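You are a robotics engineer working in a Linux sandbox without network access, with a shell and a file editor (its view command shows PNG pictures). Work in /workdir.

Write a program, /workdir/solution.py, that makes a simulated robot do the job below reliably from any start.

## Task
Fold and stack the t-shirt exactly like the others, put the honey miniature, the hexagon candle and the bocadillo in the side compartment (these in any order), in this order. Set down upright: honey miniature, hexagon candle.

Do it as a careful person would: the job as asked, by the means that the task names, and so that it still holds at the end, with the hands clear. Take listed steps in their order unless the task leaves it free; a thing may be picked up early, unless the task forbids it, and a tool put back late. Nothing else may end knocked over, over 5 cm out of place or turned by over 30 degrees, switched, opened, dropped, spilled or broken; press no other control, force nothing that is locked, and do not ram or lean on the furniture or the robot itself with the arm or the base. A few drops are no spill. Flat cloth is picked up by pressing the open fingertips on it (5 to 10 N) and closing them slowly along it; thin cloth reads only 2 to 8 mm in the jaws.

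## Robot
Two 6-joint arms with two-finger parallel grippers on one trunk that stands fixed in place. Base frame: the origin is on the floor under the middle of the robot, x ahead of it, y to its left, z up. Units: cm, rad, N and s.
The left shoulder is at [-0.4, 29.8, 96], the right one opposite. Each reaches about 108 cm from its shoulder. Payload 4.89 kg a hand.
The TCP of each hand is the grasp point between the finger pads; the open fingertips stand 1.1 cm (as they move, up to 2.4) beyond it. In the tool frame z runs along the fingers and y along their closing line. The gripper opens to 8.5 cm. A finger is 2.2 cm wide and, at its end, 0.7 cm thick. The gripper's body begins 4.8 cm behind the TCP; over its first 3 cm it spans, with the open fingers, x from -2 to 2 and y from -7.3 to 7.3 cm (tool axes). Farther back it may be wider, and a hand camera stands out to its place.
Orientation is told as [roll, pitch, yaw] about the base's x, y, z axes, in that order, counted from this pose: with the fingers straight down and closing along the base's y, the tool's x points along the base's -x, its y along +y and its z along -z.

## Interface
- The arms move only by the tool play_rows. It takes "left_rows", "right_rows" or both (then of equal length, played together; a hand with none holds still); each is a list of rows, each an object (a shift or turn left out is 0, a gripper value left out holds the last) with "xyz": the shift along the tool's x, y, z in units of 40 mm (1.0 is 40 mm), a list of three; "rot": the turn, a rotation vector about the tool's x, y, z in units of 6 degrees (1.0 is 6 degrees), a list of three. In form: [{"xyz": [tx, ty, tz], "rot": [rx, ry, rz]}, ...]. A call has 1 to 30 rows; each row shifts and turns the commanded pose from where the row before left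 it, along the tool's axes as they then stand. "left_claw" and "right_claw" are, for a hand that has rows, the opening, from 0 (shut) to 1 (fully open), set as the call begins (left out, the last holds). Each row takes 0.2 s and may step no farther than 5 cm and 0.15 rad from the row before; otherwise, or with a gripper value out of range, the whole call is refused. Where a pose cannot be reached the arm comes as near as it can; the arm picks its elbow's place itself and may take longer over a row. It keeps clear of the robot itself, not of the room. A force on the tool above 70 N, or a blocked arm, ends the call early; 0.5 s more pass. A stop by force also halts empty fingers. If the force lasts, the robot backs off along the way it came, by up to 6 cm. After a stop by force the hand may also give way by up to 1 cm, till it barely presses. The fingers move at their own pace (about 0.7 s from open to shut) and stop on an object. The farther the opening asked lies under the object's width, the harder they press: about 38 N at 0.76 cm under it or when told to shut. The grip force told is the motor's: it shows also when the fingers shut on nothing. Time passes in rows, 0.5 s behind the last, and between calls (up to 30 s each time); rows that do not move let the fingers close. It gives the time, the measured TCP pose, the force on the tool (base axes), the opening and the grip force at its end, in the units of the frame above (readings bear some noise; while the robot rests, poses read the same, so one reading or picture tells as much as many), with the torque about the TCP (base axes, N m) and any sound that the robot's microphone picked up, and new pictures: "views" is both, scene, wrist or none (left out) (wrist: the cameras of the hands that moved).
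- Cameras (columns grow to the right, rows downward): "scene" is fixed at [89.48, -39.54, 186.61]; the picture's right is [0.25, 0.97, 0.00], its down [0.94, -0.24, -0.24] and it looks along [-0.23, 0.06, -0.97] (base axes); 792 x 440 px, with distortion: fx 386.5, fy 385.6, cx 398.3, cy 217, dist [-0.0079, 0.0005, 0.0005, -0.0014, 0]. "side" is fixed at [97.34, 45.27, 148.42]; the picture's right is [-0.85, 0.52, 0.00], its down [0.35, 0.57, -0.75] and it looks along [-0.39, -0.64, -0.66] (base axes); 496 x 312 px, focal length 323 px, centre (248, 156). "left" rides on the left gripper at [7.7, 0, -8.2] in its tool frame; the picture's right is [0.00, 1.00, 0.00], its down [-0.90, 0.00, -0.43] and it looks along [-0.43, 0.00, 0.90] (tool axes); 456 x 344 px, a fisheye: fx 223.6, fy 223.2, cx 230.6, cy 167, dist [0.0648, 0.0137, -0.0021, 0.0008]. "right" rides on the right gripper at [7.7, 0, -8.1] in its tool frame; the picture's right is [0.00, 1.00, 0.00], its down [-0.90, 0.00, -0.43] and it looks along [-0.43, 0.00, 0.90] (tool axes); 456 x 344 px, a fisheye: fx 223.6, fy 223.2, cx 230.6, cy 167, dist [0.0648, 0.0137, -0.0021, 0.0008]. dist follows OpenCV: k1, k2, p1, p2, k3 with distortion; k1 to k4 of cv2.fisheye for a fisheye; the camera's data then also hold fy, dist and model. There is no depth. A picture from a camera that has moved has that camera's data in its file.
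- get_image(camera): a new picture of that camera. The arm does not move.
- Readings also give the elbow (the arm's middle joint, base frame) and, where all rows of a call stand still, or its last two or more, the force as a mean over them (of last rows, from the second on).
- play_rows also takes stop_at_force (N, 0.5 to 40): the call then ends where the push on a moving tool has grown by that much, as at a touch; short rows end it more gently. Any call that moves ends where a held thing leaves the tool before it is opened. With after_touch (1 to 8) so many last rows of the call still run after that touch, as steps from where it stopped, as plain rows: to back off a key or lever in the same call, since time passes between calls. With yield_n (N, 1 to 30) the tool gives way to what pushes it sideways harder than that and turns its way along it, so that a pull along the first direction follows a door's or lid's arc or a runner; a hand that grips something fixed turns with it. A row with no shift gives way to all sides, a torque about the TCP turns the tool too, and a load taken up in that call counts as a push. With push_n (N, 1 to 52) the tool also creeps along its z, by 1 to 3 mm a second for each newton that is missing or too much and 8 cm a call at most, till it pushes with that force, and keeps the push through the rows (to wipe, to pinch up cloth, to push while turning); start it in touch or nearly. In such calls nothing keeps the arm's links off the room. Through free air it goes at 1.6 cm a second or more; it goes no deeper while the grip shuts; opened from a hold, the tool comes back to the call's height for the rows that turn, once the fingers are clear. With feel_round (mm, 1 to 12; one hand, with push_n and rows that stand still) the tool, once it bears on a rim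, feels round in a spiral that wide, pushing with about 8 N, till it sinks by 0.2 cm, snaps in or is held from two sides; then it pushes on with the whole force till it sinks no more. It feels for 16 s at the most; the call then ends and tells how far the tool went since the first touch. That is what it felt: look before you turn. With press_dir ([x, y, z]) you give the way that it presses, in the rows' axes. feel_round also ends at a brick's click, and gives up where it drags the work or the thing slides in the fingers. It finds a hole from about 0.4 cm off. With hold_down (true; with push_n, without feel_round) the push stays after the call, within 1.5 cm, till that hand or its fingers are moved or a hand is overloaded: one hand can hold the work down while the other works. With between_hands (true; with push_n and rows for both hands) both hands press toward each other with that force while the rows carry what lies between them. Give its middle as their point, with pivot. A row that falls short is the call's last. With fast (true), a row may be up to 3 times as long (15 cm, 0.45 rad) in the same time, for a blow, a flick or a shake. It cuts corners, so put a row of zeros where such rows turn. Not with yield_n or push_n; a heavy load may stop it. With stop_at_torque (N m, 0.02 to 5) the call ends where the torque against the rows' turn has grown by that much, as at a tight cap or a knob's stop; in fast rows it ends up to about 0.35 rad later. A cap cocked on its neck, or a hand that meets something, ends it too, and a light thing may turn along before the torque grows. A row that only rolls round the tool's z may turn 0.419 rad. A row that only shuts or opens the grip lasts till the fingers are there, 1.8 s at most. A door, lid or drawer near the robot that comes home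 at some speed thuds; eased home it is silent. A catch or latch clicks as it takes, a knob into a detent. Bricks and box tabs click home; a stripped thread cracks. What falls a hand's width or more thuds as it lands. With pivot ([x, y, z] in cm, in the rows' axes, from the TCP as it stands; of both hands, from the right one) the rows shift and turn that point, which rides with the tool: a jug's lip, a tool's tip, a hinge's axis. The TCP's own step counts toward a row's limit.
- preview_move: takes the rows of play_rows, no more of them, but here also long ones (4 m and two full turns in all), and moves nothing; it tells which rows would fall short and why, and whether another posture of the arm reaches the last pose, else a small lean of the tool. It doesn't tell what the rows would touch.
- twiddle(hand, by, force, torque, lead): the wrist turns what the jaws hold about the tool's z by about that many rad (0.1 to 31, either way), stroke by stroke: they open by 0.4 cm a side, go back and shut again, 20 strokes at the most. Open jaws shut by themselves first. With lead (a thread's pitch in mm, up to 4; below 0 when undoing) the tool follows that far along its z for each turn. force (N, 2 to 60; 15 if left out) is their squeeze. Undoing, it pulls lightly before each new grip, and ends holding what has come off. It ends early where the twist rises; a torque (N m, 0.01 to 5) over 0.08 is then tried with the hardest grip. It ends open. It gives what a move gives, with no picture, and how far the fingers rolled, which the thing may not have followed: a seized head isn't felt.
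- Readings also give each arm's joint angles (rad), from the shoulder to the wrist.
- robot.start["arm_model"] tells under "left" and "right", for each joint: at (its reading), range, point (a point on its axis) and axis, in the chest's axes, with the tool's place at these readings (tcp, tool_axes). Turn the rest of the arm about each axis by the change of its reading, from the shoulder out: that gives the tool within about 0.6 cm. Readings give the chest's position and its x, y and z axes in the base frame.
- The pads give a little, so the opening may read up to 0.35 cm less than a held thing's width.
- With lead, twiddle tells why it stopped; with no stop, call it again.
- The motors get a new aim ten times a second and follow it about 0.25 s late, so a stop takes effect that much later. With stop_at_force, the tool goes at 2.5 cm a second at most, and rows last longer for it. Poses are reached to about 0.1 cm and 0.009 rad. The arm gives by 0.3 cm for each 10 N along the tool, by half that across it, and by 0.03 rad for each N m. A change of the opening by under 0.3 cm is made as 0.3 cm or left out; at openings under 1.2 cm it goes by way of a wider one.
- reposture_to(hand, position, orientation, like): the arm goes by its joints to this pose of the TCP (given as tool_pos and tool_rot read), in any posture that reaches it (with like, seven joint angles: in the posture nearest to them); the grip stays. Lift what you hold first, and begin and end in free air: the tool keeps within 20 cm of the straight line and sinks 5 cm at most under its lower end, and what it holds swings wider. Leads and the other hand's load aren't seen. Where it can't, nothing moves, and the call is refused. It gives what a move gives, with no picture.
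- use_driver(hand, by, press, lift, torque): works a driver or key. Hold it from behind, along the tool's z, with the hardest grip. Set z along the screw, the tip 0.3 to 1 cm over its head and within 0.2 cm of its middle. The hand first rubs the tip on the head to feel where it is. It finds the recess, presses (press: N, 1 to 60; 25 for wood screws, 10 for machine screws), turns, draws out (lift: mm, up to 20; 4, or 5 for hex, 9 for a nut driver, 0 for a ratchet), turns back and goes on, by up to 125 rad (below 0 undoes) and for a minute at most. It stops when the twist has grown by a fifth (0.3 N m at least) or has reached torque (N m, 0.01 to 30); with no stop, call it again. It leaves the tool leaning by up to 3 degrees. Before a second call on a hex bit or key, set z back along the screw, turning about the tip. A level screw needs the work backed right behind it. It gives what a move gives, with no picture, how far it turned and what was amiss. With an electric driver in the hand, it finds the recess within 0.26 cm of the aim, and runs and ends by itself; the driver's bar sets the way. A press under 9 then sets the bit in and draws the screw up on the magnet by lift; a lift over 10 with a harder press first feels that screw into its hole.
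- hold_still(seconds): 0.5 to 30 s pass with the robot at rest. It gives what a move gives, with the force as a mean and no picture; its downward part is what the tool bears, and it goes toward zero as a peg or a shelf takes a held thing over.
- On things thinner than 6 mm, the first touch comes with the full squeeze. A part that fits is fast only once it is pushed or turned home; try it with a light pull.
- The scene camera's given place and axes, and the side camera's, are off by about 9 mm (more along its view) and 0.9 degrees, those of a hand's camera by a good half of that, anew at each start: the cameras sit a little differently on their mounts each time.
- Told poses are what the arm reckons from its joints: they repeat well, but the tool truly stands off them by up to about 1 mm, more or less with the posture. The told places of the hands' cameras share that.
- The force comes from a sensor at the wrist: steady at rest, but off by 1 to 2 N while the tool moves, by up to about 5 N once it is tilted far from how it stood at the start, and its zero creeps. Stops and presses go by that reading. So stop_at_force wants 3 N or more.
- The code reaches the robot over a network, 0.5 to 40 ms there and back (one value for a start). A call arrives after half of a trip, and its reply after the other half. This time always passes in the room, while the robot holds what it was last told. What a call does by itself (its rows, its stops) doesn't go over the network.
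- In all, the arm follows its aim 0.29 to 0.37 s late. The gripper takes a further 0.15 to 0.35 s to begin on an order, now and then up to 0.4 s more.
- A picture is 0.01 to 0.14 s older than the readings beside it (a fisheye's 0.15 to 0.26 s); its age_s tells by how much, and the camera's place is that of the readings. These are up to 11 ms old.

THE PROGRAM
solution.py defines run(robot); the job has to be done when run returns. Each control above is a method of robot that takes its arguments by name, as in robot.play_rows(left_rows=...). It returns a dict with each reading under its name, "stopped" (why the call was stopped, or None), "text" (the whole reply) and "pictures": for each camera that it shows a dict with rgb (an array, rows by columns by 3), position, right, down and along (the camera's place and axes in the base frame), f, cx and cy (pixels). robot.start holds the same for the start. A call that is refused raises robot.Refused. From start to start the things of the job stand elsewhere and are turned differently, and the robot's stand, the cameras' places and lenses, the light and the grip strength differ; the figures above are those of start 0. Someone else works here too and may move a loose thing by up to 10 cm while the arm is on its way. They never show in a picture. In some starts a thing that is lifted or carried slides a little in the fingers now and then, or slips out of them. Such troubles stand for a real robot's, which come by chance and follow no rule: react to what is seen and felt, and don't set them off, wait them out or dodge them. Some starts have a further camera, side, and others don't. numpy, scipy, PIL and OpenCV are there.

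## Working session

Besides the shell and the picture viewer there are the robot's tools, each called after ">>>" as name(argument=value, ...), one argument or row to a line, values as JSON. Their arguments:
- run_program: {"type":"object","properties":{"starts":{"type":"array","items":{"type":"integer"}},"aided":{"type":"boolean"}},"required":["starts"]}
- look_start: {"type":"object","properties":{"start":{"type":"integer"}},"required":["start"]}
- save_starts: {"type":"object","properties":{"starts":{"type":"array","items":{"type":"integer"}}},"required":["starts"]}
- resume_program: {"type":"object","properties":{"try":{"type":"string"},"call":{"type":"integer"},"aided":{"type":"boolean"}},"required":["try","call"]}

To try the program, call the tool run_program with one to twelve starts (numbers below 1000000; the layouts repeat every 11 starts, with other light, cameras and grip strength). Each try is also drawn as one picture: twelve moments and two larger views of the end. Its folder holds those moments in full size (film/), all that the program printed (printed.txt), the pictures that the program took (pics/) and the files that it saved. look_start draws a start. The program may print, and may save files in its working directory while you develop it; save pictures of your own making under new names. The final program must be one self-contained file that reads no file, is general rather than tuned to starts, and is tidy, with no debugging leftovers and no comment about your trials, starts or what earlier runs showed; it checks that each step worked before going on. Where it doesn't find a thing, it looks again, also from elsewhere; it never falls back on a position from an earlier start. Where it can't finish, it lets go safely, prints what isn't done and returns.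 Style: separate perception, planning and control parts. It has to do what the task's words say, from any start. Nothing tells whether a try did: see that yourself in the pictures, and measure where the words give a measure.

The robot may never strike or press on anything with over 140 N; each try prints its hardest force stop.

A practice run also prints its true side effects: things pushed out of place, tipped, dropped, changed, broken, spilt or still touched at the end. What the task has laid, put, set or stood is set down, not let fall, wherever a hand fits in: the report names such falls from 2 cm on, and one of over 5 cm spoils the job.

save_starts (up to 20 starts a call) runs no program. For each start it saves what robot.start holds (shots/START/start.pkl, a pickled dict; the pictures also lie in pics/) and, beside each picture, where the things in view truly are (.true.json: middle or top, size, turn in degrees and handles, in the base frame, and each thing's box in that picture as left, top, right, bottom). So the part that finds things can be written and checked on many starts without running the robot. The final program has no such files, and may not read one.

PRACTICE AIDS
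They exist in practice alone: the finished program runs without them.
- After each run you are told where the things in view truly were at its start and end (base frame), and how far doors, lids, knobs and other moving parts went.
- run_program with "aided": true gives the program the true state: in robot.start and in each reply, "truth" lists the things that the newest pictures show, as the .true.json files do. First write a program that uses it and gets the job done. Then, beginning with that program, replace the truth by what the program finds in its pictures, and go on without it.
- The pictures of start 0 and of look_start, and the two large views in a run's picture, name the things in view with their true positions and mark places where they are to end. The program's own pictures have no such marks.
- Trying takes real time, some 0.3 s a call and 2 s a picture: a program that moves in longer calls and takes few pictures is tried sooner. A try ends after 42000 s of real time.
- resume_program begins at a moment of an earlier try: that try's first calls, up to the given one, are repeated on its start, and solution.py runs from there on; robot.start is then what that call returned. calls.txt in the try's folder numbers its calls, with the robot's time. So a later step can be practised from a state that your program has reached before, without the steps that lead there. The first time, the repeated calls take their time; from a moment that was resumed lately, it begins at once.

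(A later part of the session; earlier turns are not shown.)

View /workdir/v/a.png

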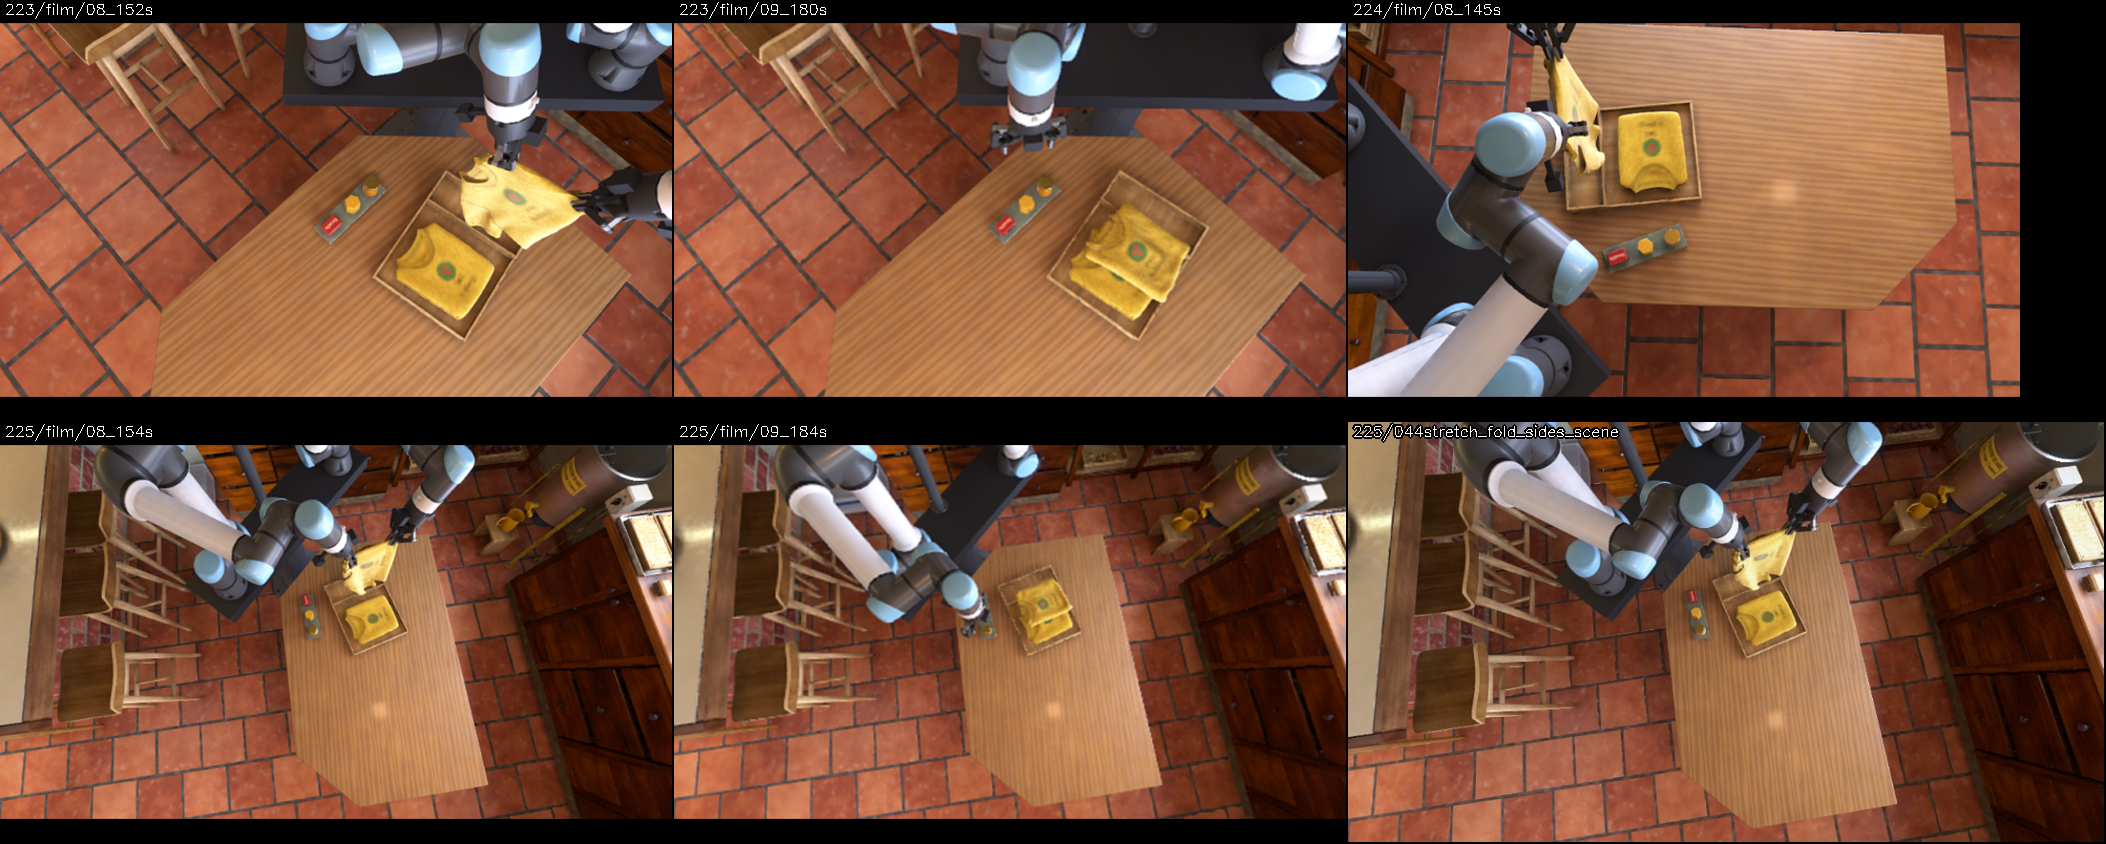

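```bash
cd /workdir/dev; for s in 220 223 225 229; do echo == $s; grep -B1 " pinch L" ../runs/014_start$s/log.txt | grep -v "^--" | sed 's/ \+/ /g; s/[LR]\[[^]]* \([0-9.]*\) *\]/z\1/g' | cut -c1-150; done; sed -n 101,106p ../runs/014_start225/calls.txt; grep -n "push_n" exp*.py ctl.py | cut -c1-220; grep -h -A3 "line A\|  press" ../runs/012_start2[67]/log.txt | cut -c1-170 | head -40
```

```text
== 220
#56 [67s r222] press z130.48 F[ 0.2 -0.1 -0.1] w8.53 z76.96 F[-0.8 0.5 5.3] w4.05
#57 [72s r380] pinch z130.48 F[0. 0.1 0. ] w8.53 z77.13 F[1. 1.8 7.5] w0.41
#85 [111s r1117] press z77.19 F[0.4 0.4 4.8] w3.05 z77.09 F[-1.4 0.1 5.4] w3.0
#86 [112s r1152] pinch z77.17 F[1. 1. 5.7] w0.24 z77.13 F[-1.3 0.4 5.8] w0.19
#103 [137s r1585] press z81.83 F[-2.5 2.4 13. ] w5.51 z81.55 F[-1.3 1.5 7.9] w6.59
#104 [140s r1766] pinch z82.19 F[-1.2 1. 18.2] w0.73 z82.16 F[-4.6 1.1 21.3] w0.68
== 223
#56 [68s r235] press z130.43 F[ 0.6 -0.3 0.1] w8.53 z76.82 F[-0.2 0.7 5.4] w4.03
#57 [74s r399] pinch z130.43 F[ 0.1 -0.1 0.1] w8.53 z F[1.8 1.4 8.8] w0.43
#84 [116s r1215] press z77.17 F[-0.3 0.7 5.7] w3.04 z77.02 F[-1.1 0.8 3.8] w2.96
#85 [118s r1251] pinch z77.12 F[-0.2 0.1 4.6] w0.2 z76.99 F[-0.5 0.8 4.4] w0.2
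#101 [142s r1740] press z81.71 F[ 0.4 2.4 12.4] w5.6 z81.69 F[ 0.5 1. 10.6] w5.48
#102 [148s r2087] pinch z81.25 F[0.9 2.5 1.4] w0.64 z81.89 F[-4.3 1.9 17.2] w0.72
== 225
#56 [69s r244] press z130.49 F[ 0.6 -0.3 0. ] w8.53 z77.03 F[ 0.6 -0.1 3.3] w4.0
#57 [75s r429] pinch z F[0.3 0.1 0.2] w8.53 z77.18 F[ 0.4 -0.1 4.6] w0.39
#84 [115s r1205] press z77.29 F[-0.8 2. 4.8] w2.96 z77.01 F[-0.5 -0.2 4.3] w2.99
#85 [117s r1255] pinch z77.25 F[-1.1 1.2 5.1] w0.16 z77.03 F[0.9 0. 6.1] w0.21
#104 [144s r1830] press z81.85 F[-3.7 0.4 13.6] w5.59 z81.69 F[-1.9 0.6 13.6] w5.64
#105 [150s r2304] pinch z F[-0.6 0.9 3.4] w0.68 z81.78 F[-3.4 -1.1 15.5] w0.57
== 229
#56 [69s r230] press z130.42 F[-0.2 0.3 0.3] w8.52 z76.94 F[-0.9 0.3 4.7] w4.0
#57 [72s r314] pinch z130.42 F[-0.5 0.4 0.2] w8.52 z F[0.9 0.5 6.7] w0.4
#84 [111s r1114] press z77.29 F[-1. 0.2 5.5] w3.0 z77.06 F[-0.2 0.2 4.8] w3.04
#85 [112s r1158] pinch z77.21 F[-1.6 -1.1 4.6] w0.16 z77.05 F[ 0.9 -0.1 6. ] w0.2
#100 [135s r1639] press z81.57 F[0.5 0.5 9.2] w5.6 z81.75 F[-0.5 -0.5 11.5] w5.6
#101 [141s r1961] pinch z81.93 F[ 0.2 6.6 13.5] w0.68 z82.16 F[-1.3 1.7 10.4] w0.6
101 140.3 s play_rows
102 140.4 s get_image
103 143.4 s play_rows
104 144.3 s play_rows
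105 150.0 s play_rows
106 153.2 s play_rows
ctl.py:45:        if s.last['stopped'] or short or 'push_n' in k: s.sync([h for h in HANDS if h+'_rows' in k])
   press r 74.70 3.2
#10 [14.4s r423]   shut L[48.2  3.6] z112.02 F[ 0.  -0.3  1.9] w8.51 R[ 97.4 -89.6] z75.17 F[-0.8  0.1  6.6] w0.29 
#11 [19.5s r641] hung L[48.2  3.6] z112.01 F[ 0.  -0.5  2. ] w8.51 R[ 74.  -26.9] z154.99 F[-0.8  2.3 -0.2] w0.29 
  hang [ -5.   -4.6 -34.2] [  3.2   0.2 -50.5] [ -2.7  -1.4 -48.1] [-0.1  0.  -0.3] [ -2.2  -2.9 -26.3]
--
   press l 74.70 2.1 r 74.67 2.1
   press l 74.69 5.4 r 74.66 4.3
#44 [67.8s r1822]   shut L[ 71.9 -29.1] z74.95 F[0.7 1.3 6.1] w0.06 R[ 93.5 -48.6] z74.72 F[-0.3  0.7  5.4] w0.26 
   press l 74.70 2.9
   press l 74.68 5.2
#49 [77.6s r2041]   shut L[ 72.2 -28.9] z74.89 F[-0.4  0.5  6.1] w0.29 R[ 93.5 -48.6] z74.72 F[0.3 0.6 5. ] w0.26 
#50 [81.9s r2105] over pile L[ 43.8 -22.1] z122.14 F[0.5 0.1 1. ] w0.29 R[ 66.8 -39.6] z122.18 F[ 0.3  1.2 -1.6] w0.26 
   stretch 30.0 0.63
--
   press l 79.61 8.5 r 79.65 4.8
#68 [105.7s r2507]   shut L[60.9 -6.7] z79.95 F[ 0.1  0.4 11.2] w0.32 R[ 52.5 -17.7] z79.91 F[ 0.2  0.2 10. ] w0.38 
#69 [108.8s r2595] line A L[56.5 -3.3] z114.00 F[-1.   0.9  0.1] w0.32 R[ 48.1 -14.3] z114.14 F[ 0.6  0.7 -1. ] w0.35 
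   stretch 14.4 0.73
   stretch 15.2 3.33
  == a [ 9.2 -8.5  1.9] [13.  -9.4 14.4] [12.2  1.7 23.4] [5.7 0.4 1.9] [ 8.7 10.1 25.2] top 36.4
--
   press r 74.68 6.0
#10 [14.9s r433]   shut L[48.3  3.7] z112.03 F[ 6.  -0.8 -3.8] w8.51 R[ 99.3 -76.1] z75.04 F[1.4 1.2 7.8] w0.26 
#11 [19.7s r671] hung L[48.3  3.7] z112.02 F[ 5.6 -1.1 -3.3] w8.51 R[ 74. -27.] z154.98 F[ 0.6 -0.8 -1.6] w0.26 
  hang [  0.6  -5.  -34.8] [  5.1   0.2 -50.2] [ -2.3  -1.8 -47.4] [-0.1  0.   0.1] [ -1.4  -4.1 -25.2]
--
   press l 74.65 1.3 r 74.64 2.8
   press l 74.65 5.9 r 74.64 4.3
#34 [55.4s r1639]   shut L[ 63.1 -34.6] z74.80 F[ 1.9 -0.2  5.3] w0.2 R[ 85.  -56.4] z74.71 F[0.8 0.7 5.5] w0.23 
#35 [59.4s r1781] over pile L[ 47.9 -20.1] z121.52 F[ 3.8 -0.8 -1.1] w0.2 R[ 74.7 -35.6] z121.56 F[-0.3  0.5 -0.1] w0.2 
   stretch 32.0 0.45
--
   press l 79.58 4.1 r 79.60 8.1
#54 [81.2s r2175]   shut L[63.9 -3.2] z79.92 F[1.6 0.7 6.9] w0.4 R[ 57.  -14.9] z79.95 F[-0.5  0.   9.7] w0.76 
#55 [84.2s r2263] line A L[59.  -0.4] z114.09 F[ 0.3  0.9 -1.4] w0.4 R[ 52.2 -12.2] z114.20 F[ 0.8  0.5 -0.9] w0.69 
   stretch 14.4 1.95
  == a [10.1  7.7 10.1] [10.3  9.  30.8] [13.4 -2.  25.1] [4.9 2.5 3.2] [ 8.1  9.6 27.8] top 37.0
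  == z [-0.5  8.1  2.1] [-11.5   8.9  14.9] [-8.5 -1.9  8.6] [4.5 3.4 0.2] [-12.9   9.8  12.1] top 21.1
```

```bash
cd /workdir; ls; ls dev dev/src; wc -l dev/src/*
```

```text
dev
pics
runs
shots
solution.py
start0
v
dev:
__pycache__
build.py
cal13.pkl
crop.py
ctl.py
data.py
dry.py
exp.py
exp10.py
exp11.py
exp12.py
exp5.py
exp8.py
exp9.py
fake.py
geo.py
harness.py
kin.py
layouts.pkl
main.py
mont.py
mot.py
raw.py
rep.py
sheet.py
site2.py
site3.py
site_.py
src
sub.py
t1.py
t10.py
t11.py
t12.py
t13.py
t14.py
t15.py
t16.py
t17.py
t18.py
t19.py
t2.py
t20.py
t21.py
t22.py
t23.py
t24.py
t25.py
t26.py
t27.py
t28.py
t29.py
t3.py
t30.py
t31.py
t32.py
t4.py
t5.py
t6.py
t7.py
t8.py
t9.py
trk.py
tweak.py
world13.pkl

dev/src:
10_head.py
20_geometry.py
30_camera.py
40_layout.py
50_shirt_eyes.py
55_gift_eyes.py
60_planning.py
70_control.py
80_scene.py
85_shirt.py
90_gifts.py
   81 dev/src/10_head.py
  122 dev/src/20_geometry.py
   95 dev/src/30_camera.py
  148 dev/src/40_layout.py
   89 dev/src/50_shirt_eyes.py
   48 dev/src/55_gift_eyes.py
  261 dev/src/60_planning.py
  132 dev/src/70_control.py
  156 dev/src/80_scene.py
  275 dev/src/85_shirt.py
  114 dev/src/90_gifts.py
 1521 total
```

```bash
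cd /workdir/dev; cat src/10_head.py src/20_geometry.py src/30_camera.py
```

```text
"""Fold a t-shirt onto its pile in a gift hamper, then put three gifts into the hamper's side compartment.

The shirt is hung from a sleeve, stretched along its diagonal and dragged out flat, which lays the
shoulders bare. Held by the shoulders it is laid double on the pile, then lifted along one side line
and laid down again so that both sides fold under. The gifts follow one by one.

Parts: geometry, perception, planning, control, and the job itself. Units: cm, rad, N.
A pose is [x, y, z, yaw, lean_x, lean_y] of the shut fingertips; the lean is the way they point.
"""
from collections import namedtuple

import cv2
import numpy as np
from scipy import ndimage
from scipy.optimize import least_squares
from scipy.spatial.transform import Rotation

HANDS = ("left", "right")
OTHER = {"left": "right", "right": "left"}
SIDE = {"left": 1, "right": -1}
ARM_BASE = {"left": np.array([6.0, 42.0, 96.0]), "right": np.array([6.0, -42.0, 96.0])}
FINGERS_DOWN = np.diag([-1.0, 1.0, -1.0])
TIP = 2.45                                  # shut fingertips beyond the TCP
OPEN = 8.5
CAMERA_MOUNT = np.array([7.7, 0.0, -8.15])  # in the tool frame
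UP = np.array([0.0, 0.0, 1.0, 0.0, 0.0, 0.0])

TABLE_Z = 74.5
RIM_Z = TABLE_Z + 3.6
HAMPER_FLOOR_Z = TABLE_Z + 0.6
BOARD_Z = TABLE_Z + 0.8
HAMPER_SIZE = (36.0, 28.0)
DIVIDER_X = 7.9                             # from the hamper's middle toward the side compartment
COMPARTMENT_X = 12.7
PILE_HALF = (9.45, 11.3)
LOGO_AT = np.array([-0.2, -0.85])           # the chest print, from the middle of a folded shirt
NECK_Y = 44.0                               # shirt frame: the hem lies at y = 0
CHEST_Y = 32.0
GOOD_COLLAR = 0.55                          # mean misfit of a shoulder line that lies flat
SHOULDER_X = 14.5
DIAGONAL = {"right": np.array([-22.6, 34.1]), "left": np.array([15.4, 3.1])}    # a sleeve's tip and the far hem corner
HANG_SKEW = 0.588                           # how far askew the shirt hangs from its diagonal
LAY_RUN = 29.0                              # how far the hands travel as they lay it out
FIRM_CLOTH = 0.13                           # jaw openings: a firm pinch of cloth, and more than cloth can be
THICKEST_CLOTH = 0.88


def regular_polygon(radius, corners):
    angles = np.arange(corners) * 2 * np.pi / corners
    return radius * np.c_[np.cos(angles), np.sin(angles)]


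# A gift's outline is that of its top; the jaws close along its y, where it is `width` wide.
# Its sign tells yellow (+1) from red (-1); its favour makes up for corners that blur in a picture.
GiftKind = namedtuple("GiftKind", "name sign outline symmetry width height favour")
GIFT_KINDS = (
    GiftKind("honey miniature", 1, regular_polygon(1.95, 36), 0.0, 4.2, 5.7, 0.0),
    GiftKind("hexagon candle", 1, regular_polygon(2.08, 6), np.pi / 3, 3.6, 5.0, 0.08),
    GiftKind("bocadillo", -1, np.array([(-2.5, -1.7), (2.5, -1.7), (2.5, 1.7), (-2.5, 1.7)]), np.pi, 3.4, 2.6, 0.0),
)
Gift = namedtuple("Gift", "kind place angle score")
Spot = namedtuple("Spot", "sign place")
Footprint = namedtuple("Footprint", "middle outline")
Grip = namedtuple("Grip", "place inward on_sleeve")     # where to take up the loose shirt

# Longest shift and turn in a row, and over how many rows corners are rounded off.
Pace = namedtuple("Pace", "step turn smooth")
BRISK = Pace(11, 0.35, 2)
PLAIN = Pace(4.8, 0.14, 1)
SWAYLESS = Pace(7, 0.25, 5.5)
LOWERING = Pace(3.3, 0.14, 1.7)
LAYING = Pace(2.6, 0.2, 1.5)
CARRYING = Pace(4, 0.3, 2)
SLIDING = Pace(1.6, 0.04, 4)
FEELING = Pace(0.3, 0.14, 1)


class Setback(Exception):
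    """A step did not work out; the job may take another run at it."""


# ======================================================================================
# Geometry
# ======================================================================================

def unit(v):
    v = np.asarray(v, float)
    return v / max(np.linalg.norm(v), 1e-9)


def heading(angle):
    return np.array([np.cos(angle), np.sin(angle)])


def azimuth(v):
    return float(np.arctan2(v[1], v[0]))


def wrap(angle, period=2 * np.pi):
    return (angle + period / 2) % period - period / 2


def distance(a, b):
    """Distance in plan."""
    return float(np.hypot(a[0] - b[0], a[1] - b[1]))


def shift(xy, z=0.0):
    """A pure shift, to be added to a pose."""
    return np.array([xy[0], xy[1], z, 0.0, 0.0, 0.0])


def rectangle(half_x, half_y):
    return np.array([(-half_x, -half_y), (half_x, -half_y), (half_x, half_y), (-half_x, half_y)])


def along_outline(polygon, spacing):
    """Points along a closed polygon, and the outward normal at each (for a counter-clockwise one)."""
    points, normals = [], []
    for a, b in zip(polygon, np.roll(polygon, -1, 0)):
        count = max(1, int(round(np.linalg.norm(b - a) / spacing)))
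        points += [a + (b - a) * (i + 0.5) / count for i in range(count)]
        normals += [unit([b[1] - a[1], a[0] - b[0]])] * count
    return np.array(points), np.array(normals)


def outside(polygon, points):
    """Signed distance of points from a convex polygon, positive outside."""
    points = np.asarray(points, float)
    edges = np.roll(polygon, -1, 0) - polygon
    lengths = np.linalg.norm(edges, axis=1)
    tangents = edges / lengths[:, None]
    normals = np.c_[tangents[:, 1], -tangents[:, 0]]
    normals *= np.sign(((polygon - polygon.mean(0)) * normals).sum(1))[:, None]
    across = points @ normals.T - (polygon * normals).sum(1)
    along = points @ tangents.T - (polygon * tangents).sum(1)
    gap = np.hypot(across, along - np.clip(along, 0, lengths)).min(-1)
    return np.where(across.max(-1) > 0, gap, -gap)


def convex_hull(points, tolerance=0.0):
    hull = cv2.convexHull(np.asarray(points, np.float32))
    return cv2.approxPolyDP(hull, max(tolerance, 1e-3), True)[:, 0].astype(float)


class Frame:
    """A place and heading in plan. For a shirt lying face up, y runs from hem to collar."""

    def __init__(self, origin, angle):
        self.origin = np.array(origin[:2], float)
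        self.angle = float(angle)
        self.x, self.y = heading(angle - np.pi / 2), heading(angle)

    def __call__(self, points):
        return self.origin + np.asarray(points, float) @ np.array([self.x, self.y])

    def local(self, points):
        return (np.asarray(points, float)[..., :2] - self.origin) @ np.array([self.x, self.y]).T

    def moved(self, x=0.0, y=0.0, turn=0.0):
        return Frame(self((x, y)), self.angle + turn)


BASE_FRAME = Frame((0, 0), np.pi / 2)


def pose(xy, z, yaw, lean=0.0, toward=None):
    return np.r_[xy[0], xy[1], z, yaw, lean * heading(yaw if toward is None else toward)]


def tool_axes(p):
    lean, yaw = (cv2.Rodrigues(np.array(v, float))[0] for v in ([p[5], -p[4], 0], [0, 0, p[3]]))
    return lean @ yaw @ FINGERS_DOWN


def tcp_of(p):
    axes = tool_axes(p)
    return p[:3] - axes[:, 2] * TIP, axes


def pose_of(position, roll_pitch_yaw, near_yaw):
    axes = Rotation.from_euler("xyz", roll_pitch_yaw).as_matrix() @ FINGERS_DOWN
    z = axes[:, 2]
    lean = unit(z[:2]) * np.arccos(np.clip(-z[2], -1, 1))
    upright = Rotation.from_rotvec([-lean[1], lean[0], 0]).as_matrix() @ axes @ FINGERS_DOWN
    return np.r_[position + z * TIP, near_yaw + wrap(azimuth(upright[:, 0]) - near_yaw), lean]


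def hamper_outline(hamper):
    return hamper(rectangle(*np.array(HAMPER_SIZE) / 2))


def finger_retreat(width):
    """How far the fingertips draw back as they open to this width."""
    return 1.35 * (width / OPEN) ** 2.4


def top_edge(x):
    """Height of a flat shirt's upper outline (collar, shoulder, sleeve) over its hem."""
    return np.interp(np.abs(x), [0, 2.5, 5.1, 7, 10, 15, 20, 24.5],
                     [43.2, 43.25, NECK_Y, 42.6, 41.3, 39.1, 35.4, 31.5])


# ======================================================================================
# Perception
# ======================================================================================

class Camera:
    """One picture with its camera model. `error` is the mount's turn and shift in the camera's own axes."""

    def __init__(self, picture, error=None):
        self.picture = picture
        self.rgb = picture["rgb"]
        self.axes = np.array([picture["right"], picture["down"], picture["along"]], float)
        self.position = np.array(picture["position"], float)
        if error is not None:
            self.position = self.position + error[3:] @ self.axes
            self.axes = Rotation.from_rotvec(error[:3]).as_matrix() @ self.axes
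        self.focal = np.array([picture["f"], picture.get("fy", picture["f"])], float)
        self.centre = np.array([picture["cx"], picture["cy"]], float)
        self.fisheye = picture.get("model") == "fisheye"
        self.dist = np.array(picture.get("dist", [0] * 5), float)

    def _bend(self, angle):
        return angle * np.polyval(np.r_[self.dist[3::-1], 1], angle * angle)

    def project(self, points):
        q = (np.asarray(points, float) - self.position) @ self.axes.T
        if self.fisheye:
            radius = np.hypot(q[..., 0], q[..., 1]) + 1e-9
            flat = q[..., :2] * (self._bend(np.minimum(np.arctan2(radius, q[..., 2]), 1.6)) / radius)[..., None]
        else:
            x, y = np.moveaxis(q[..., :2] / np.maximum(q[..., 2:], 1e-3), -1, 0)
            k1, k2, p1, p2, k3 = self.dist
            r2 = np.minimum(x * x + y * y, 4)
            gain = 1 + r2 * (k1 + r2 * (k2 + r2 * k3))
            flat = np.stack([x * gain + 2 * p1 * x * y + p2 * (r2 + 2 * x * x),
                             y * gain + p1 * (r2 + 2 * y * y) + 2 * p2 * x * y], -1)
        return flat * self.focal + self.centre

    def rays(self, pixels):
        """Unit view directions through pixels of a hand's (fisheye) camera."""
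        flat = (np.asarray(pixels, float) - self.centre) / self.focal
        radius = np.linalg.norm(flat, axis=-1, keepdims=True) + 1e-9
        angles = np.linspace(0, 1.6, 400)
        angle = np.interp(radius, self._bend(angles), angles)
        return np.concatenate([flat / radius * np.sin(angle), np.cos(angle)], -1) @ self.axes

    def colours(self):
        """Log colour: differences between its channels hardly change with light and shade."""
        return np.log(cv2.GaussianBlur(self.rgb.astype(np.float32), (0, 0), 0.7) + 12)


class PlanView:
    """A picture redrawn as a map of the level plane at height z, over a box in a frame."""

    def __init__(self, camera, frame, box, z, cell):
        self.frame, self.cell, self.corner = frame, cell, np.array([box[0], box[2]], float)
        self.grid = np.stack(np.meshgrid(np.arange(box[0], box[1], cell), np.arange(box[2], box[3], cell),
                                         indexing="ij"), -1)
        pixels = camera.project(np.dstack([frame(self.grid), np.full(self.grid.shape[:2], z)])).astype(np.float32)
        rows, columns = camera.rgb.shape[:2]
        self.seen = ((pixels >= 1) & (pixels <= (columns - 2, rows - 2))).all(-1)
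        colours = cv2.remap(camera.colours(), pixels[..., 0], pixels[..., 1], cv2.INTER_LINEAR,
                            borderMode=cv2.BORDER_REPLICATE)
        red, green, blue = np.moveaxis(colours, -1, 0)
        self.yellowness = np.where(self.seen, 2 * green - red - blue, 0)
        self.warmth = np.where(self.seen, red - blue, 0)
        self.greenness = np.where(self.seen, green - red, -0.3)
        self.brightness = (red + green) / 2

    def sample(self, field, points):
        index = np.moveaxis((np.asarray(points) - self.corner) / self.cell, -1, 0)
        return ndimage.map_coordinates(field, index, order=1, mode="nearest")

    def blur(self, field, sigma):
        return cv2.GaussianBlur(field.astype(np.float32), (0, 0), sigma / self.cell)

    def disc(self, radius):
        size = 2 * int(round(radius / self.cell)) + 1
        return cv2.getStructuringElement(cv2.MORPH_ELLIPSE, (size, size))

    def opened(self, mask, radius):
        return cv2.morphologyEx(mask.astype(np.uint8), cv2.MORPH_OPEN, self.disc(radius)) > 0

    def closed(self, mask, radius):
        return cv2.morphologyEx(mask.astype(np.uint8), cv2.MORPH_CLOSE, self.disc(radius)) > 0

    def blobs(self, mask, least_area):
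        """Connected parts of a mask, the largest first."""
        labels, count = ndimage.label(mask)
        areas = np.bincount(labels.ravel(), minlength=count + 1)[1:] * self.cell ** 2
        return [labels == i + 1 for i in np.argsort(-areas) if areas[i] >= least_area]

    def signed_distance(self, mask):
        return (ndimage.distance_transform_edt(~mask) - ndimage.distance_transform_edt(mask)) * self.cell
```

```bash
cd /workdir/dev; cat src/40_layout.py src/50_shirt_eyes.py src/55_gift_eyes.py
```

```text
ROOM_BOX = (15, 155, -125, 115)
CLOTH_YELLOW = 0.4                          # yellowness: cloth about 0.7, wood 0.1, floor tiles -0.3


def best_placement(cost, start, spans, steps, rounds=3):
    """Grid search of cost(rows of [x, y, turn]) round a start, finer with each round."""
    best, spans, steps = np.array(start, float), np.array(spans, float), np.array(steps, float)
    for _ in range(rounds):
        ranges = [np.arange(-round(span / step), round(span / step) + 1) * step for span, step in zip(spans, steps)]
        trials = best + np.stack(np.meshgrid(*ranges), -1).reshape(-1, 3)
        costs = cost(trials)
        best = trials[costs.argmin()]
        spans, steps = steps * (spans > 0), steps / 3
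    return best, float(costs.min())


def placed(points, placements):
    """Template points under each of the placements [x, y, turn]."""
    cos, sin = np.cos(placements[:, 2:]), np.sin(placements[:, 2:])
    return np.stack([placements[:, :1] + cos * points[:, 0] - sin * points[:, 1],
                     placements[:, 1:2] + sin * points[:, 0] + cos * points[:, 1]], -1)


def cloth_mask(view):
    """Where the view shows shirt cloth; the threshold settles midway between cloth and surroundings."""
    values, level = view.yellowness[view.seen], CLOTH_YELLOW
    for _ in range(4):
        if min((values > level).sum(), (values <= level).sum()) < 20:
            break
        level = np.clip((np.median(values[values > level]) + np.percentile(values[values <= level], 70)) / 2, 0.3, 0.5)
    return ndimage.binary_fill_holes(view.yellowness > level)


def find_logo(view, cloth):
    """Middle of the round green print on the chest (in the view's frame), or None."""
    inner = ndimage.distance_transform_edt(cloth) * view.cell > 2.0
    if not inner.any():
        return None

    def drop(field):
        return view.blur(field * cloth, 3) / np.maximum(view.blur(cloth, 3), 1e-3) - field

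    darker = drop(view.brightness)
    ring = np.clip(np.minimum(darker, drop(view.warmth)), 0, 0.25) * cloth
    response = np.where(inner, view.blur(ring, 1.6), 0)
    if response.max() < 0.045:
        return None
    disc = np.clip(np.minimum(darker, drop(view.warmth + view.greenness)) - 0.03, 0, 0.1)
    centre = view.grid.reshape(-1, 2)[response.argmax()]
    for _ in range(4):
        weight = disc * (np.linalg.norm(view.grid - centre, axis=-1) < 3.1)
        if weight.any():
            centre = np.average(view.grid.reshape(-1, 2), 0, weight.ravel())
    return centre


def spot_pile(cameras):
    """Rough place of the pile: the most rectangular patch of cloth that has a logo in its middle."""
    found = []
    for camera in cameras:
        view = PlanView(camera, BASE_FRAME, ROOM_BOX, TABLE_Z + 4, 0.4)
        for blob in view.blobs(view.opened(ndimage.binary_fill_holes(view.yellowness > CLOTH_YELLOW), 1), 280):
            centre, sides, _ = cv2.minAreaRect(view.grid[blob].astype(np.float32))
            misfit = np.abs(np.sort(sides) - 2 * np.array(PILE_HALF)).sum()
            gaps = 1 - blob.sum() * view.cell ** 2 / np.prod(sides)
            logo = find_logo(view, blob) if misfit < 9 and gaps < 0.25 else None
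            if logo is not None and distance(logo, centre) < 4.5:
                found.append((misfit + 30 * gaps, tuple(logo)))
    return np.array(min(found)[1]) if found else None


def logo_point(camera, near, z):
    """Where a picture shows the logo of the cloth near a place, taken to lie at height z; or None."""
    view = PlanView(camera, Frame(near, np.pi / 2), (-12, 12, -12, 12), z, 0.15)
    centre = find_logo(view, ndimage.binary_fill_holes(view.yellowness > CLOTH_YELLOW))
    return None if centre is None else np.r_[view.frame(centre), z]


def calibrate(pictures, near, spread):
    """Mount error of a hand's camera, and the place of the pile's logo (known within `spread`), from pictures of it."""
    sightings = []
    for picture in pictures:
        camera = Camera(picture)
        point = logo_point(camera, near, near[2])
        if point is not None:
            sightings.append((picture, camera.project(point)))
    if len(sightings) < 4:
        return None

    def residuals(x):
        misses = [(Camera(picture, x[:6]).project(x[6:]) - pixel) / 0.4 for picture, pixel in sightings]
        return np.concatenate(misses + [x[:3] / 0.007, x[3:6] / 0.4, (x[6:] - near) / spread])

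    fit = least_squares(residuals, np.r_[np.zeros(6), near], loss="soft_l1", f_scale=2, x_scale=[0.01] * 3 + [1] * 6)
    return fit.x[:6], fit.x[6:]


def folded_outline():
    right = [(7.6, -10.7), (8.5, -9.6), (9.25, 8.6), (5.1, 11.0), (2.5, 10.2)]
    return np.array(right + [(-x, y) for x, y in right[::-1]])


def fit_pile(camera, logo):
    """Frame of the pile's top shirt, whose logo is known in space; and the misfit of its outline."""
    view = PlanView(camera, Frame(logo, np.pi / 2), (-20, 20, -20, 20), logo[2] - 0.4, 0.2)
    gap = view.signed_distance(view.opened(cloth_mask(view), 0.6))
    outline = along_outline(folded_outline(), 0.8)[0] - LOGO_AT

    def cost(placements):
        return np.minimum(np.abs(view.sample(gap, placed(outline, placements))), 1.5).mean(1)

    turn = best_placement(cost, (0, 0, 0), (0, 0, np.pi), (1, 1, 0.03), 1)[0]
    best, misfit = best_placement(cost, turn, (0.4, 0.4, 0.06), (0.2, 0.2, 0.02))
    return Frame(logo, np.pi / 2 + best[2]).moved(*-LOGO_AT), misfit


def fit_hamper(camera, guesses, reach=3.0, turn=0.12):
    """Frame of the hamper (x toward the side compartment) by its light rim and divider; and their contrast."""
    half_x, half_y = np.array(HAMPER_SIZE) / 2 - 0.4
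    across = np.arange(-half_y + 1, half_y, 0.7)
    rim = np.vstack([along_outline(rectangle(half_x, half_y), 0.7)[0], np.c_[np.full_like(across, DIVIDER_X), across]])
    fits = []
    for guess in guesses:
        extent = 24 + reach
        view = PlanView(camera, guess, (-extent, extent, -extent, extent), RIM_Z, 0.15)
        ridge = np.clip(view.blur(view.brightness, 0.25) - view.blur(view.brightness, 0.8), -0.08, 0.08) * view.seen
        best, cost = best_placement(lambda p: -view.sample(ridge, placed(rim, p)).mean(1),
                                    (0, 0, 0), (reach, reach, turn), (0.45, 0.45, 0.03))
        fits.append((guess.moved(*best), -cost))
    return max(fits, key=lambda fit: fit[1])


def find_table(cameras, inside):
    """Outline of the table top: wood in some picture, and in none a gap through which the floor shows."""
    wood = floor = False
    for camera in cameras:
        view = PlanView(camera, BASE_FRAME, ROOM_BOX, TABLE_Z, 0.7)
        steep = np.linalg.norm(view.grid - camera.position[:2], axis=-1) < 1.7 * (camera.position[2] - TABLE_Z)
        telling = steep & (view.warmth > 0.4)
        wood = wood | telling & (view.yellowness > -0.04)
        floor = floor | view.opened(telling & (view.yellowness < -0.15), 0.7)
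    top = ndimage.binary_fill_holes(wood & ~view.closed(floor, 2))
    for blob in view.blobs(view.opened(top, 5), 1500):
        if view.sample(blob.astype(float), np.array([inside[:2]]))[0] > 0.5:
            return convex_hull(view.grid[blob], 1.0)
    return None


def spot_loose_cloth(cameras, table, pile):
    """Rough place of the shirt wherever it lies on the table beside the pile, or None."""
    votes = 0
    for camera in cameras:
        view = PlanView(camera, BASE_FRAME, ROOM_BOX, TABLE_Z + 3, 1.0)
        offset = np.linalg.norm(view.grid - camera.position[:2], axis=-1)
        steepness = np.cos(np.arctan2(offset, camera.position[2] - TABLE_Z))
        votes = votes + view.opened(view.yellowness > CLOTH_YELLOW, 3) * steepness ** 3
    free = (outside(table, view.grid) < 8) & (outside(pile(rectangle(*PILE_HALF)), view.grid) > 5)
    votes = view.blur(votes * free, 5)
    return view.grid.reshape(-1, 2)[votes.argmax()] if votes.max() > 0.15 else None


def cloth_footprint(cameras, near, pile):
    """Outline of the loose cloth near a place, as far as all pictures agree that it covers the table; or None."""
    cloth, seen = True, False
    for camera in cameras:
        view = PlanView(camera, Frame(near, np.pi / 2), (-42, 42, -42, 42), TABLE_Z + 0.4, 0.25)
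        hidden = ~view.seen | (view.warmth < 0.25)
        cloth = cloth & (cloth_mask(view) | hidden)
        seen = seen | ~hidden
    places = view.frame(view.grid)
    blobs = view.blobs(view.opened(cloth & seen & (outside(pile(rectangle(*PILE_HALF)), places) > 2), 0.6), 60)
    if not blobs:
        return None
    blob = min(blobs, key=lambda b: np.linalg.norm(view.grid[b], axis=1).min())
    return Footprint(places[blob].mean(0), places[blob & ~ndimage.binary_erosion(blob)])


def hanging_cloth(cameras, grip):
    """Points of the shirt that hangs from a grip: what looks like cloth from every side."""
    cell = 0.4
    across, down = np.arange(-16, 16, cell), np.arange(-60, -20, cell)
    points = grip[:3] + np.stack(np.meshgrid(across, across, down, indexing="ij"), -1)
    solid = np.ones(points.shape[:3], bool)
    for camera in cameras:
        red, green, blue = np.moveaxis(camera.colours(), -1, 0)
        glaring = camera.rgb[..., :2].min(-1) > 225
        cloth = ndimage.binary_closing(ndimage.binary_opening(
            (2 * green - red - blue > 0.25) & (green - red < 0.03) | glaring, np.ones((3, 3))), np.ones((3, 3)))
        pixels = camera.project(points[solid])
        solid[solid] = ndimage.map_coordinates(cloth.astype(np.uint8), pixels.T[::-1], order=0) > 0
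    labels, count = ndimage.label(solid, np.ones((3, 3, 3)))
    if count == 0:
        return None
    cloth = points[labels == np.bincount(labels[solid]).argmax()]
    return cloth if len(cloth) * cell ** 3 > 8 else None


def lowest_point(cloth):
    bottom = cloth[cloth[:, 2] < cloth[:, 2].min() + 0.9]
    lowest = bottom[bottom[:, 2] < bottom[:, 2].min() + 0.1]
    seed = lowest[np.linalg.norm(lowest - np.median(lowest, 0), axis=1).argmin()]
    return np.r_[bottom[np.linalg.norm(bottom - seed, axis=1) < 2.5, :2].mean(0), seed[2]]


def fit_collar(camera, expected, pile):
    """Frame of a shirt laid out near the expected one, by its shoulder line; its misfit; and whether it lies face up."""
    view = PlanView(camera, expected.moved(y=42), (-48, 48, -45, 30), TABLE_Z + 0.3, 0.2)
    cloth = view.opened(cloth_mask(view), 0.4)
    gap = view.signed_distance(cloth)
    xs = np.r_[np.arange(-17, 17.1, 1.0), np.arange(-7, 7.1, 1.0)]
    edge = np.c_[xs, top_edge(xs) - 42]
    body = np.array([(x, y) for x in (-12, -6, 0, 6, 12) for y in (-5, -11)] + [(0, -17)])

    def cost(placements):
        return (np.minimum(np.abs(view.sample(gap, placed(edge, placements))), 1.5).mean(1)
                + np.clip(view.sample(gap, placed(body, placements)) + 1, 0, 3).mean(1))

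    best, misfit = best_placement(cost, (0, 0, 0), (12, 12, 0.64), (0.8, 0.8, 0.08))
    if misfit > GOOD_COLLAR:
        best, misfit = best_placement(cost, (0, -12, 0), (34, 26, np.pi), (1.5, 1.5, 0.15), 4)
    shirt = view.frame.moved(*best).moved(y=-42)
    chest = np.linalg.norm(view.frame(view.grid) - shirt((0, CHEST_Y)), axis=-1) < 8
    logo = find_logo(view, cloth & chest & (outside(pile(rectangle(*PILE_HALF)), view.frame(view.grid)) > 0))
    return shirt, misfit, logo is not None and distance(view.frame(logo), shirt((0, CHEST_Y))) < 4


def judge_fold(camera, pile, top):
    """How far the cloth sticks out past the pile's edges, and how far its logo lies from the one beneath."""
    view = PlanView(camera, pile, (-24, 24, -24, 24), top + 1.5, 0.2)
    cloth = view.opened(cloth_mask(view), 0.4)
    blobs = view.blobs(cloth, 200)
    logo = logo_point(camera, pile(LOGO_AT), top + 2.5)
    if not blobs or logo is None:
        return np.inf, np.inf
    return float((np.abs(view.grid[blobs[0]]) - PILE_HALF).max()), distance(logo, pile(LOGO_AT))


def gift_sightings(camera, sign):
    """Places of small yellow (sign +1) or red (-1) patches that stand out against wood or slate."""
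    z = TABLE_Z + 4 + sign
    extent = 0.85 * (camera.position[2] - z)
    view = PlanView(camera, Frame(camera.position, np.pi / 2), (-extent, extent, -extent, extent), z, 0.25)
    mask = view.yellowness > 0.33 if sign > 0 else view.closed(view.yellowness < -0.15, 0.5)
    return [view.frame(view.grid[blob].mean(0))
            for blob in view.blobs(view.opened(ndimage.binary_fill_holes(mask), 0.9), 5)
            if blob.sum() * view.cell ** 2 < 45
            and np.median(view.yellowness[np.abs(view.signed_distance(blob) - 1.1) < 0.4]) > -0.12]


def spot_gifts(cameras, table, pile):
    """Rough places of the gifts. Each must show in two pictures, since the lamp's glare hides some and feigns others."""
    spots = []
    for sign in (1, -1):
        groups = []
        for place in (place for camera in cameras for place in gift_sightings(camera, sign)):
            if outside(table, place) < -1 and outside(pile(rectangle(*PILE_HALF)), place) > 2.5:
                group = next((group for group in groups if distance(np.mean(group, 0), place) < 2.8), None)
                if group is None:
                    groups.append([place])
                else:
                    group.append(place)
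        spots += [Spot(sign, np.mean(group, 0)) for group in sorted(groups, key=len, reverse=True) if len(group) > 1]
    return spots


def fit_gift(camera, sign, near, floor):
    """The gift standing near a place, by the outline of its top in a picture from straight above; or None."""
    fits = []
    for kind in GIFT_KINDS:
        if kind.sign != sign:
            continue
        view = PlanView(camera, Frame(near, np.pi / 2), (-8, 8, -8, 8), floor + kind.height, 0.1)
        colour = np.clip(sign * (view.yellowness - 0.12), 0, 0.4)
        points, normals = along_outline(kind.outline, 0.3)

        def cost(placements):
            inner, outer = (view.sample(colour, placed(points + normals * d, placements)) for d in (-0.22, 0.22))
            return -(inner - outer).mean(1) / 0.4

        best, score = best_placement(cost, (0, 0, 0), (3, 3, kind.symmetry / 2), (0.25, 0.25, 0.13))
        fits.append(Gift(kind, view.frame(best[:2]), best[2], kind.favour - score))
    best = max(fits, key=lambda gift: gift.score)
    return best if best.score > 0.3 else None
```

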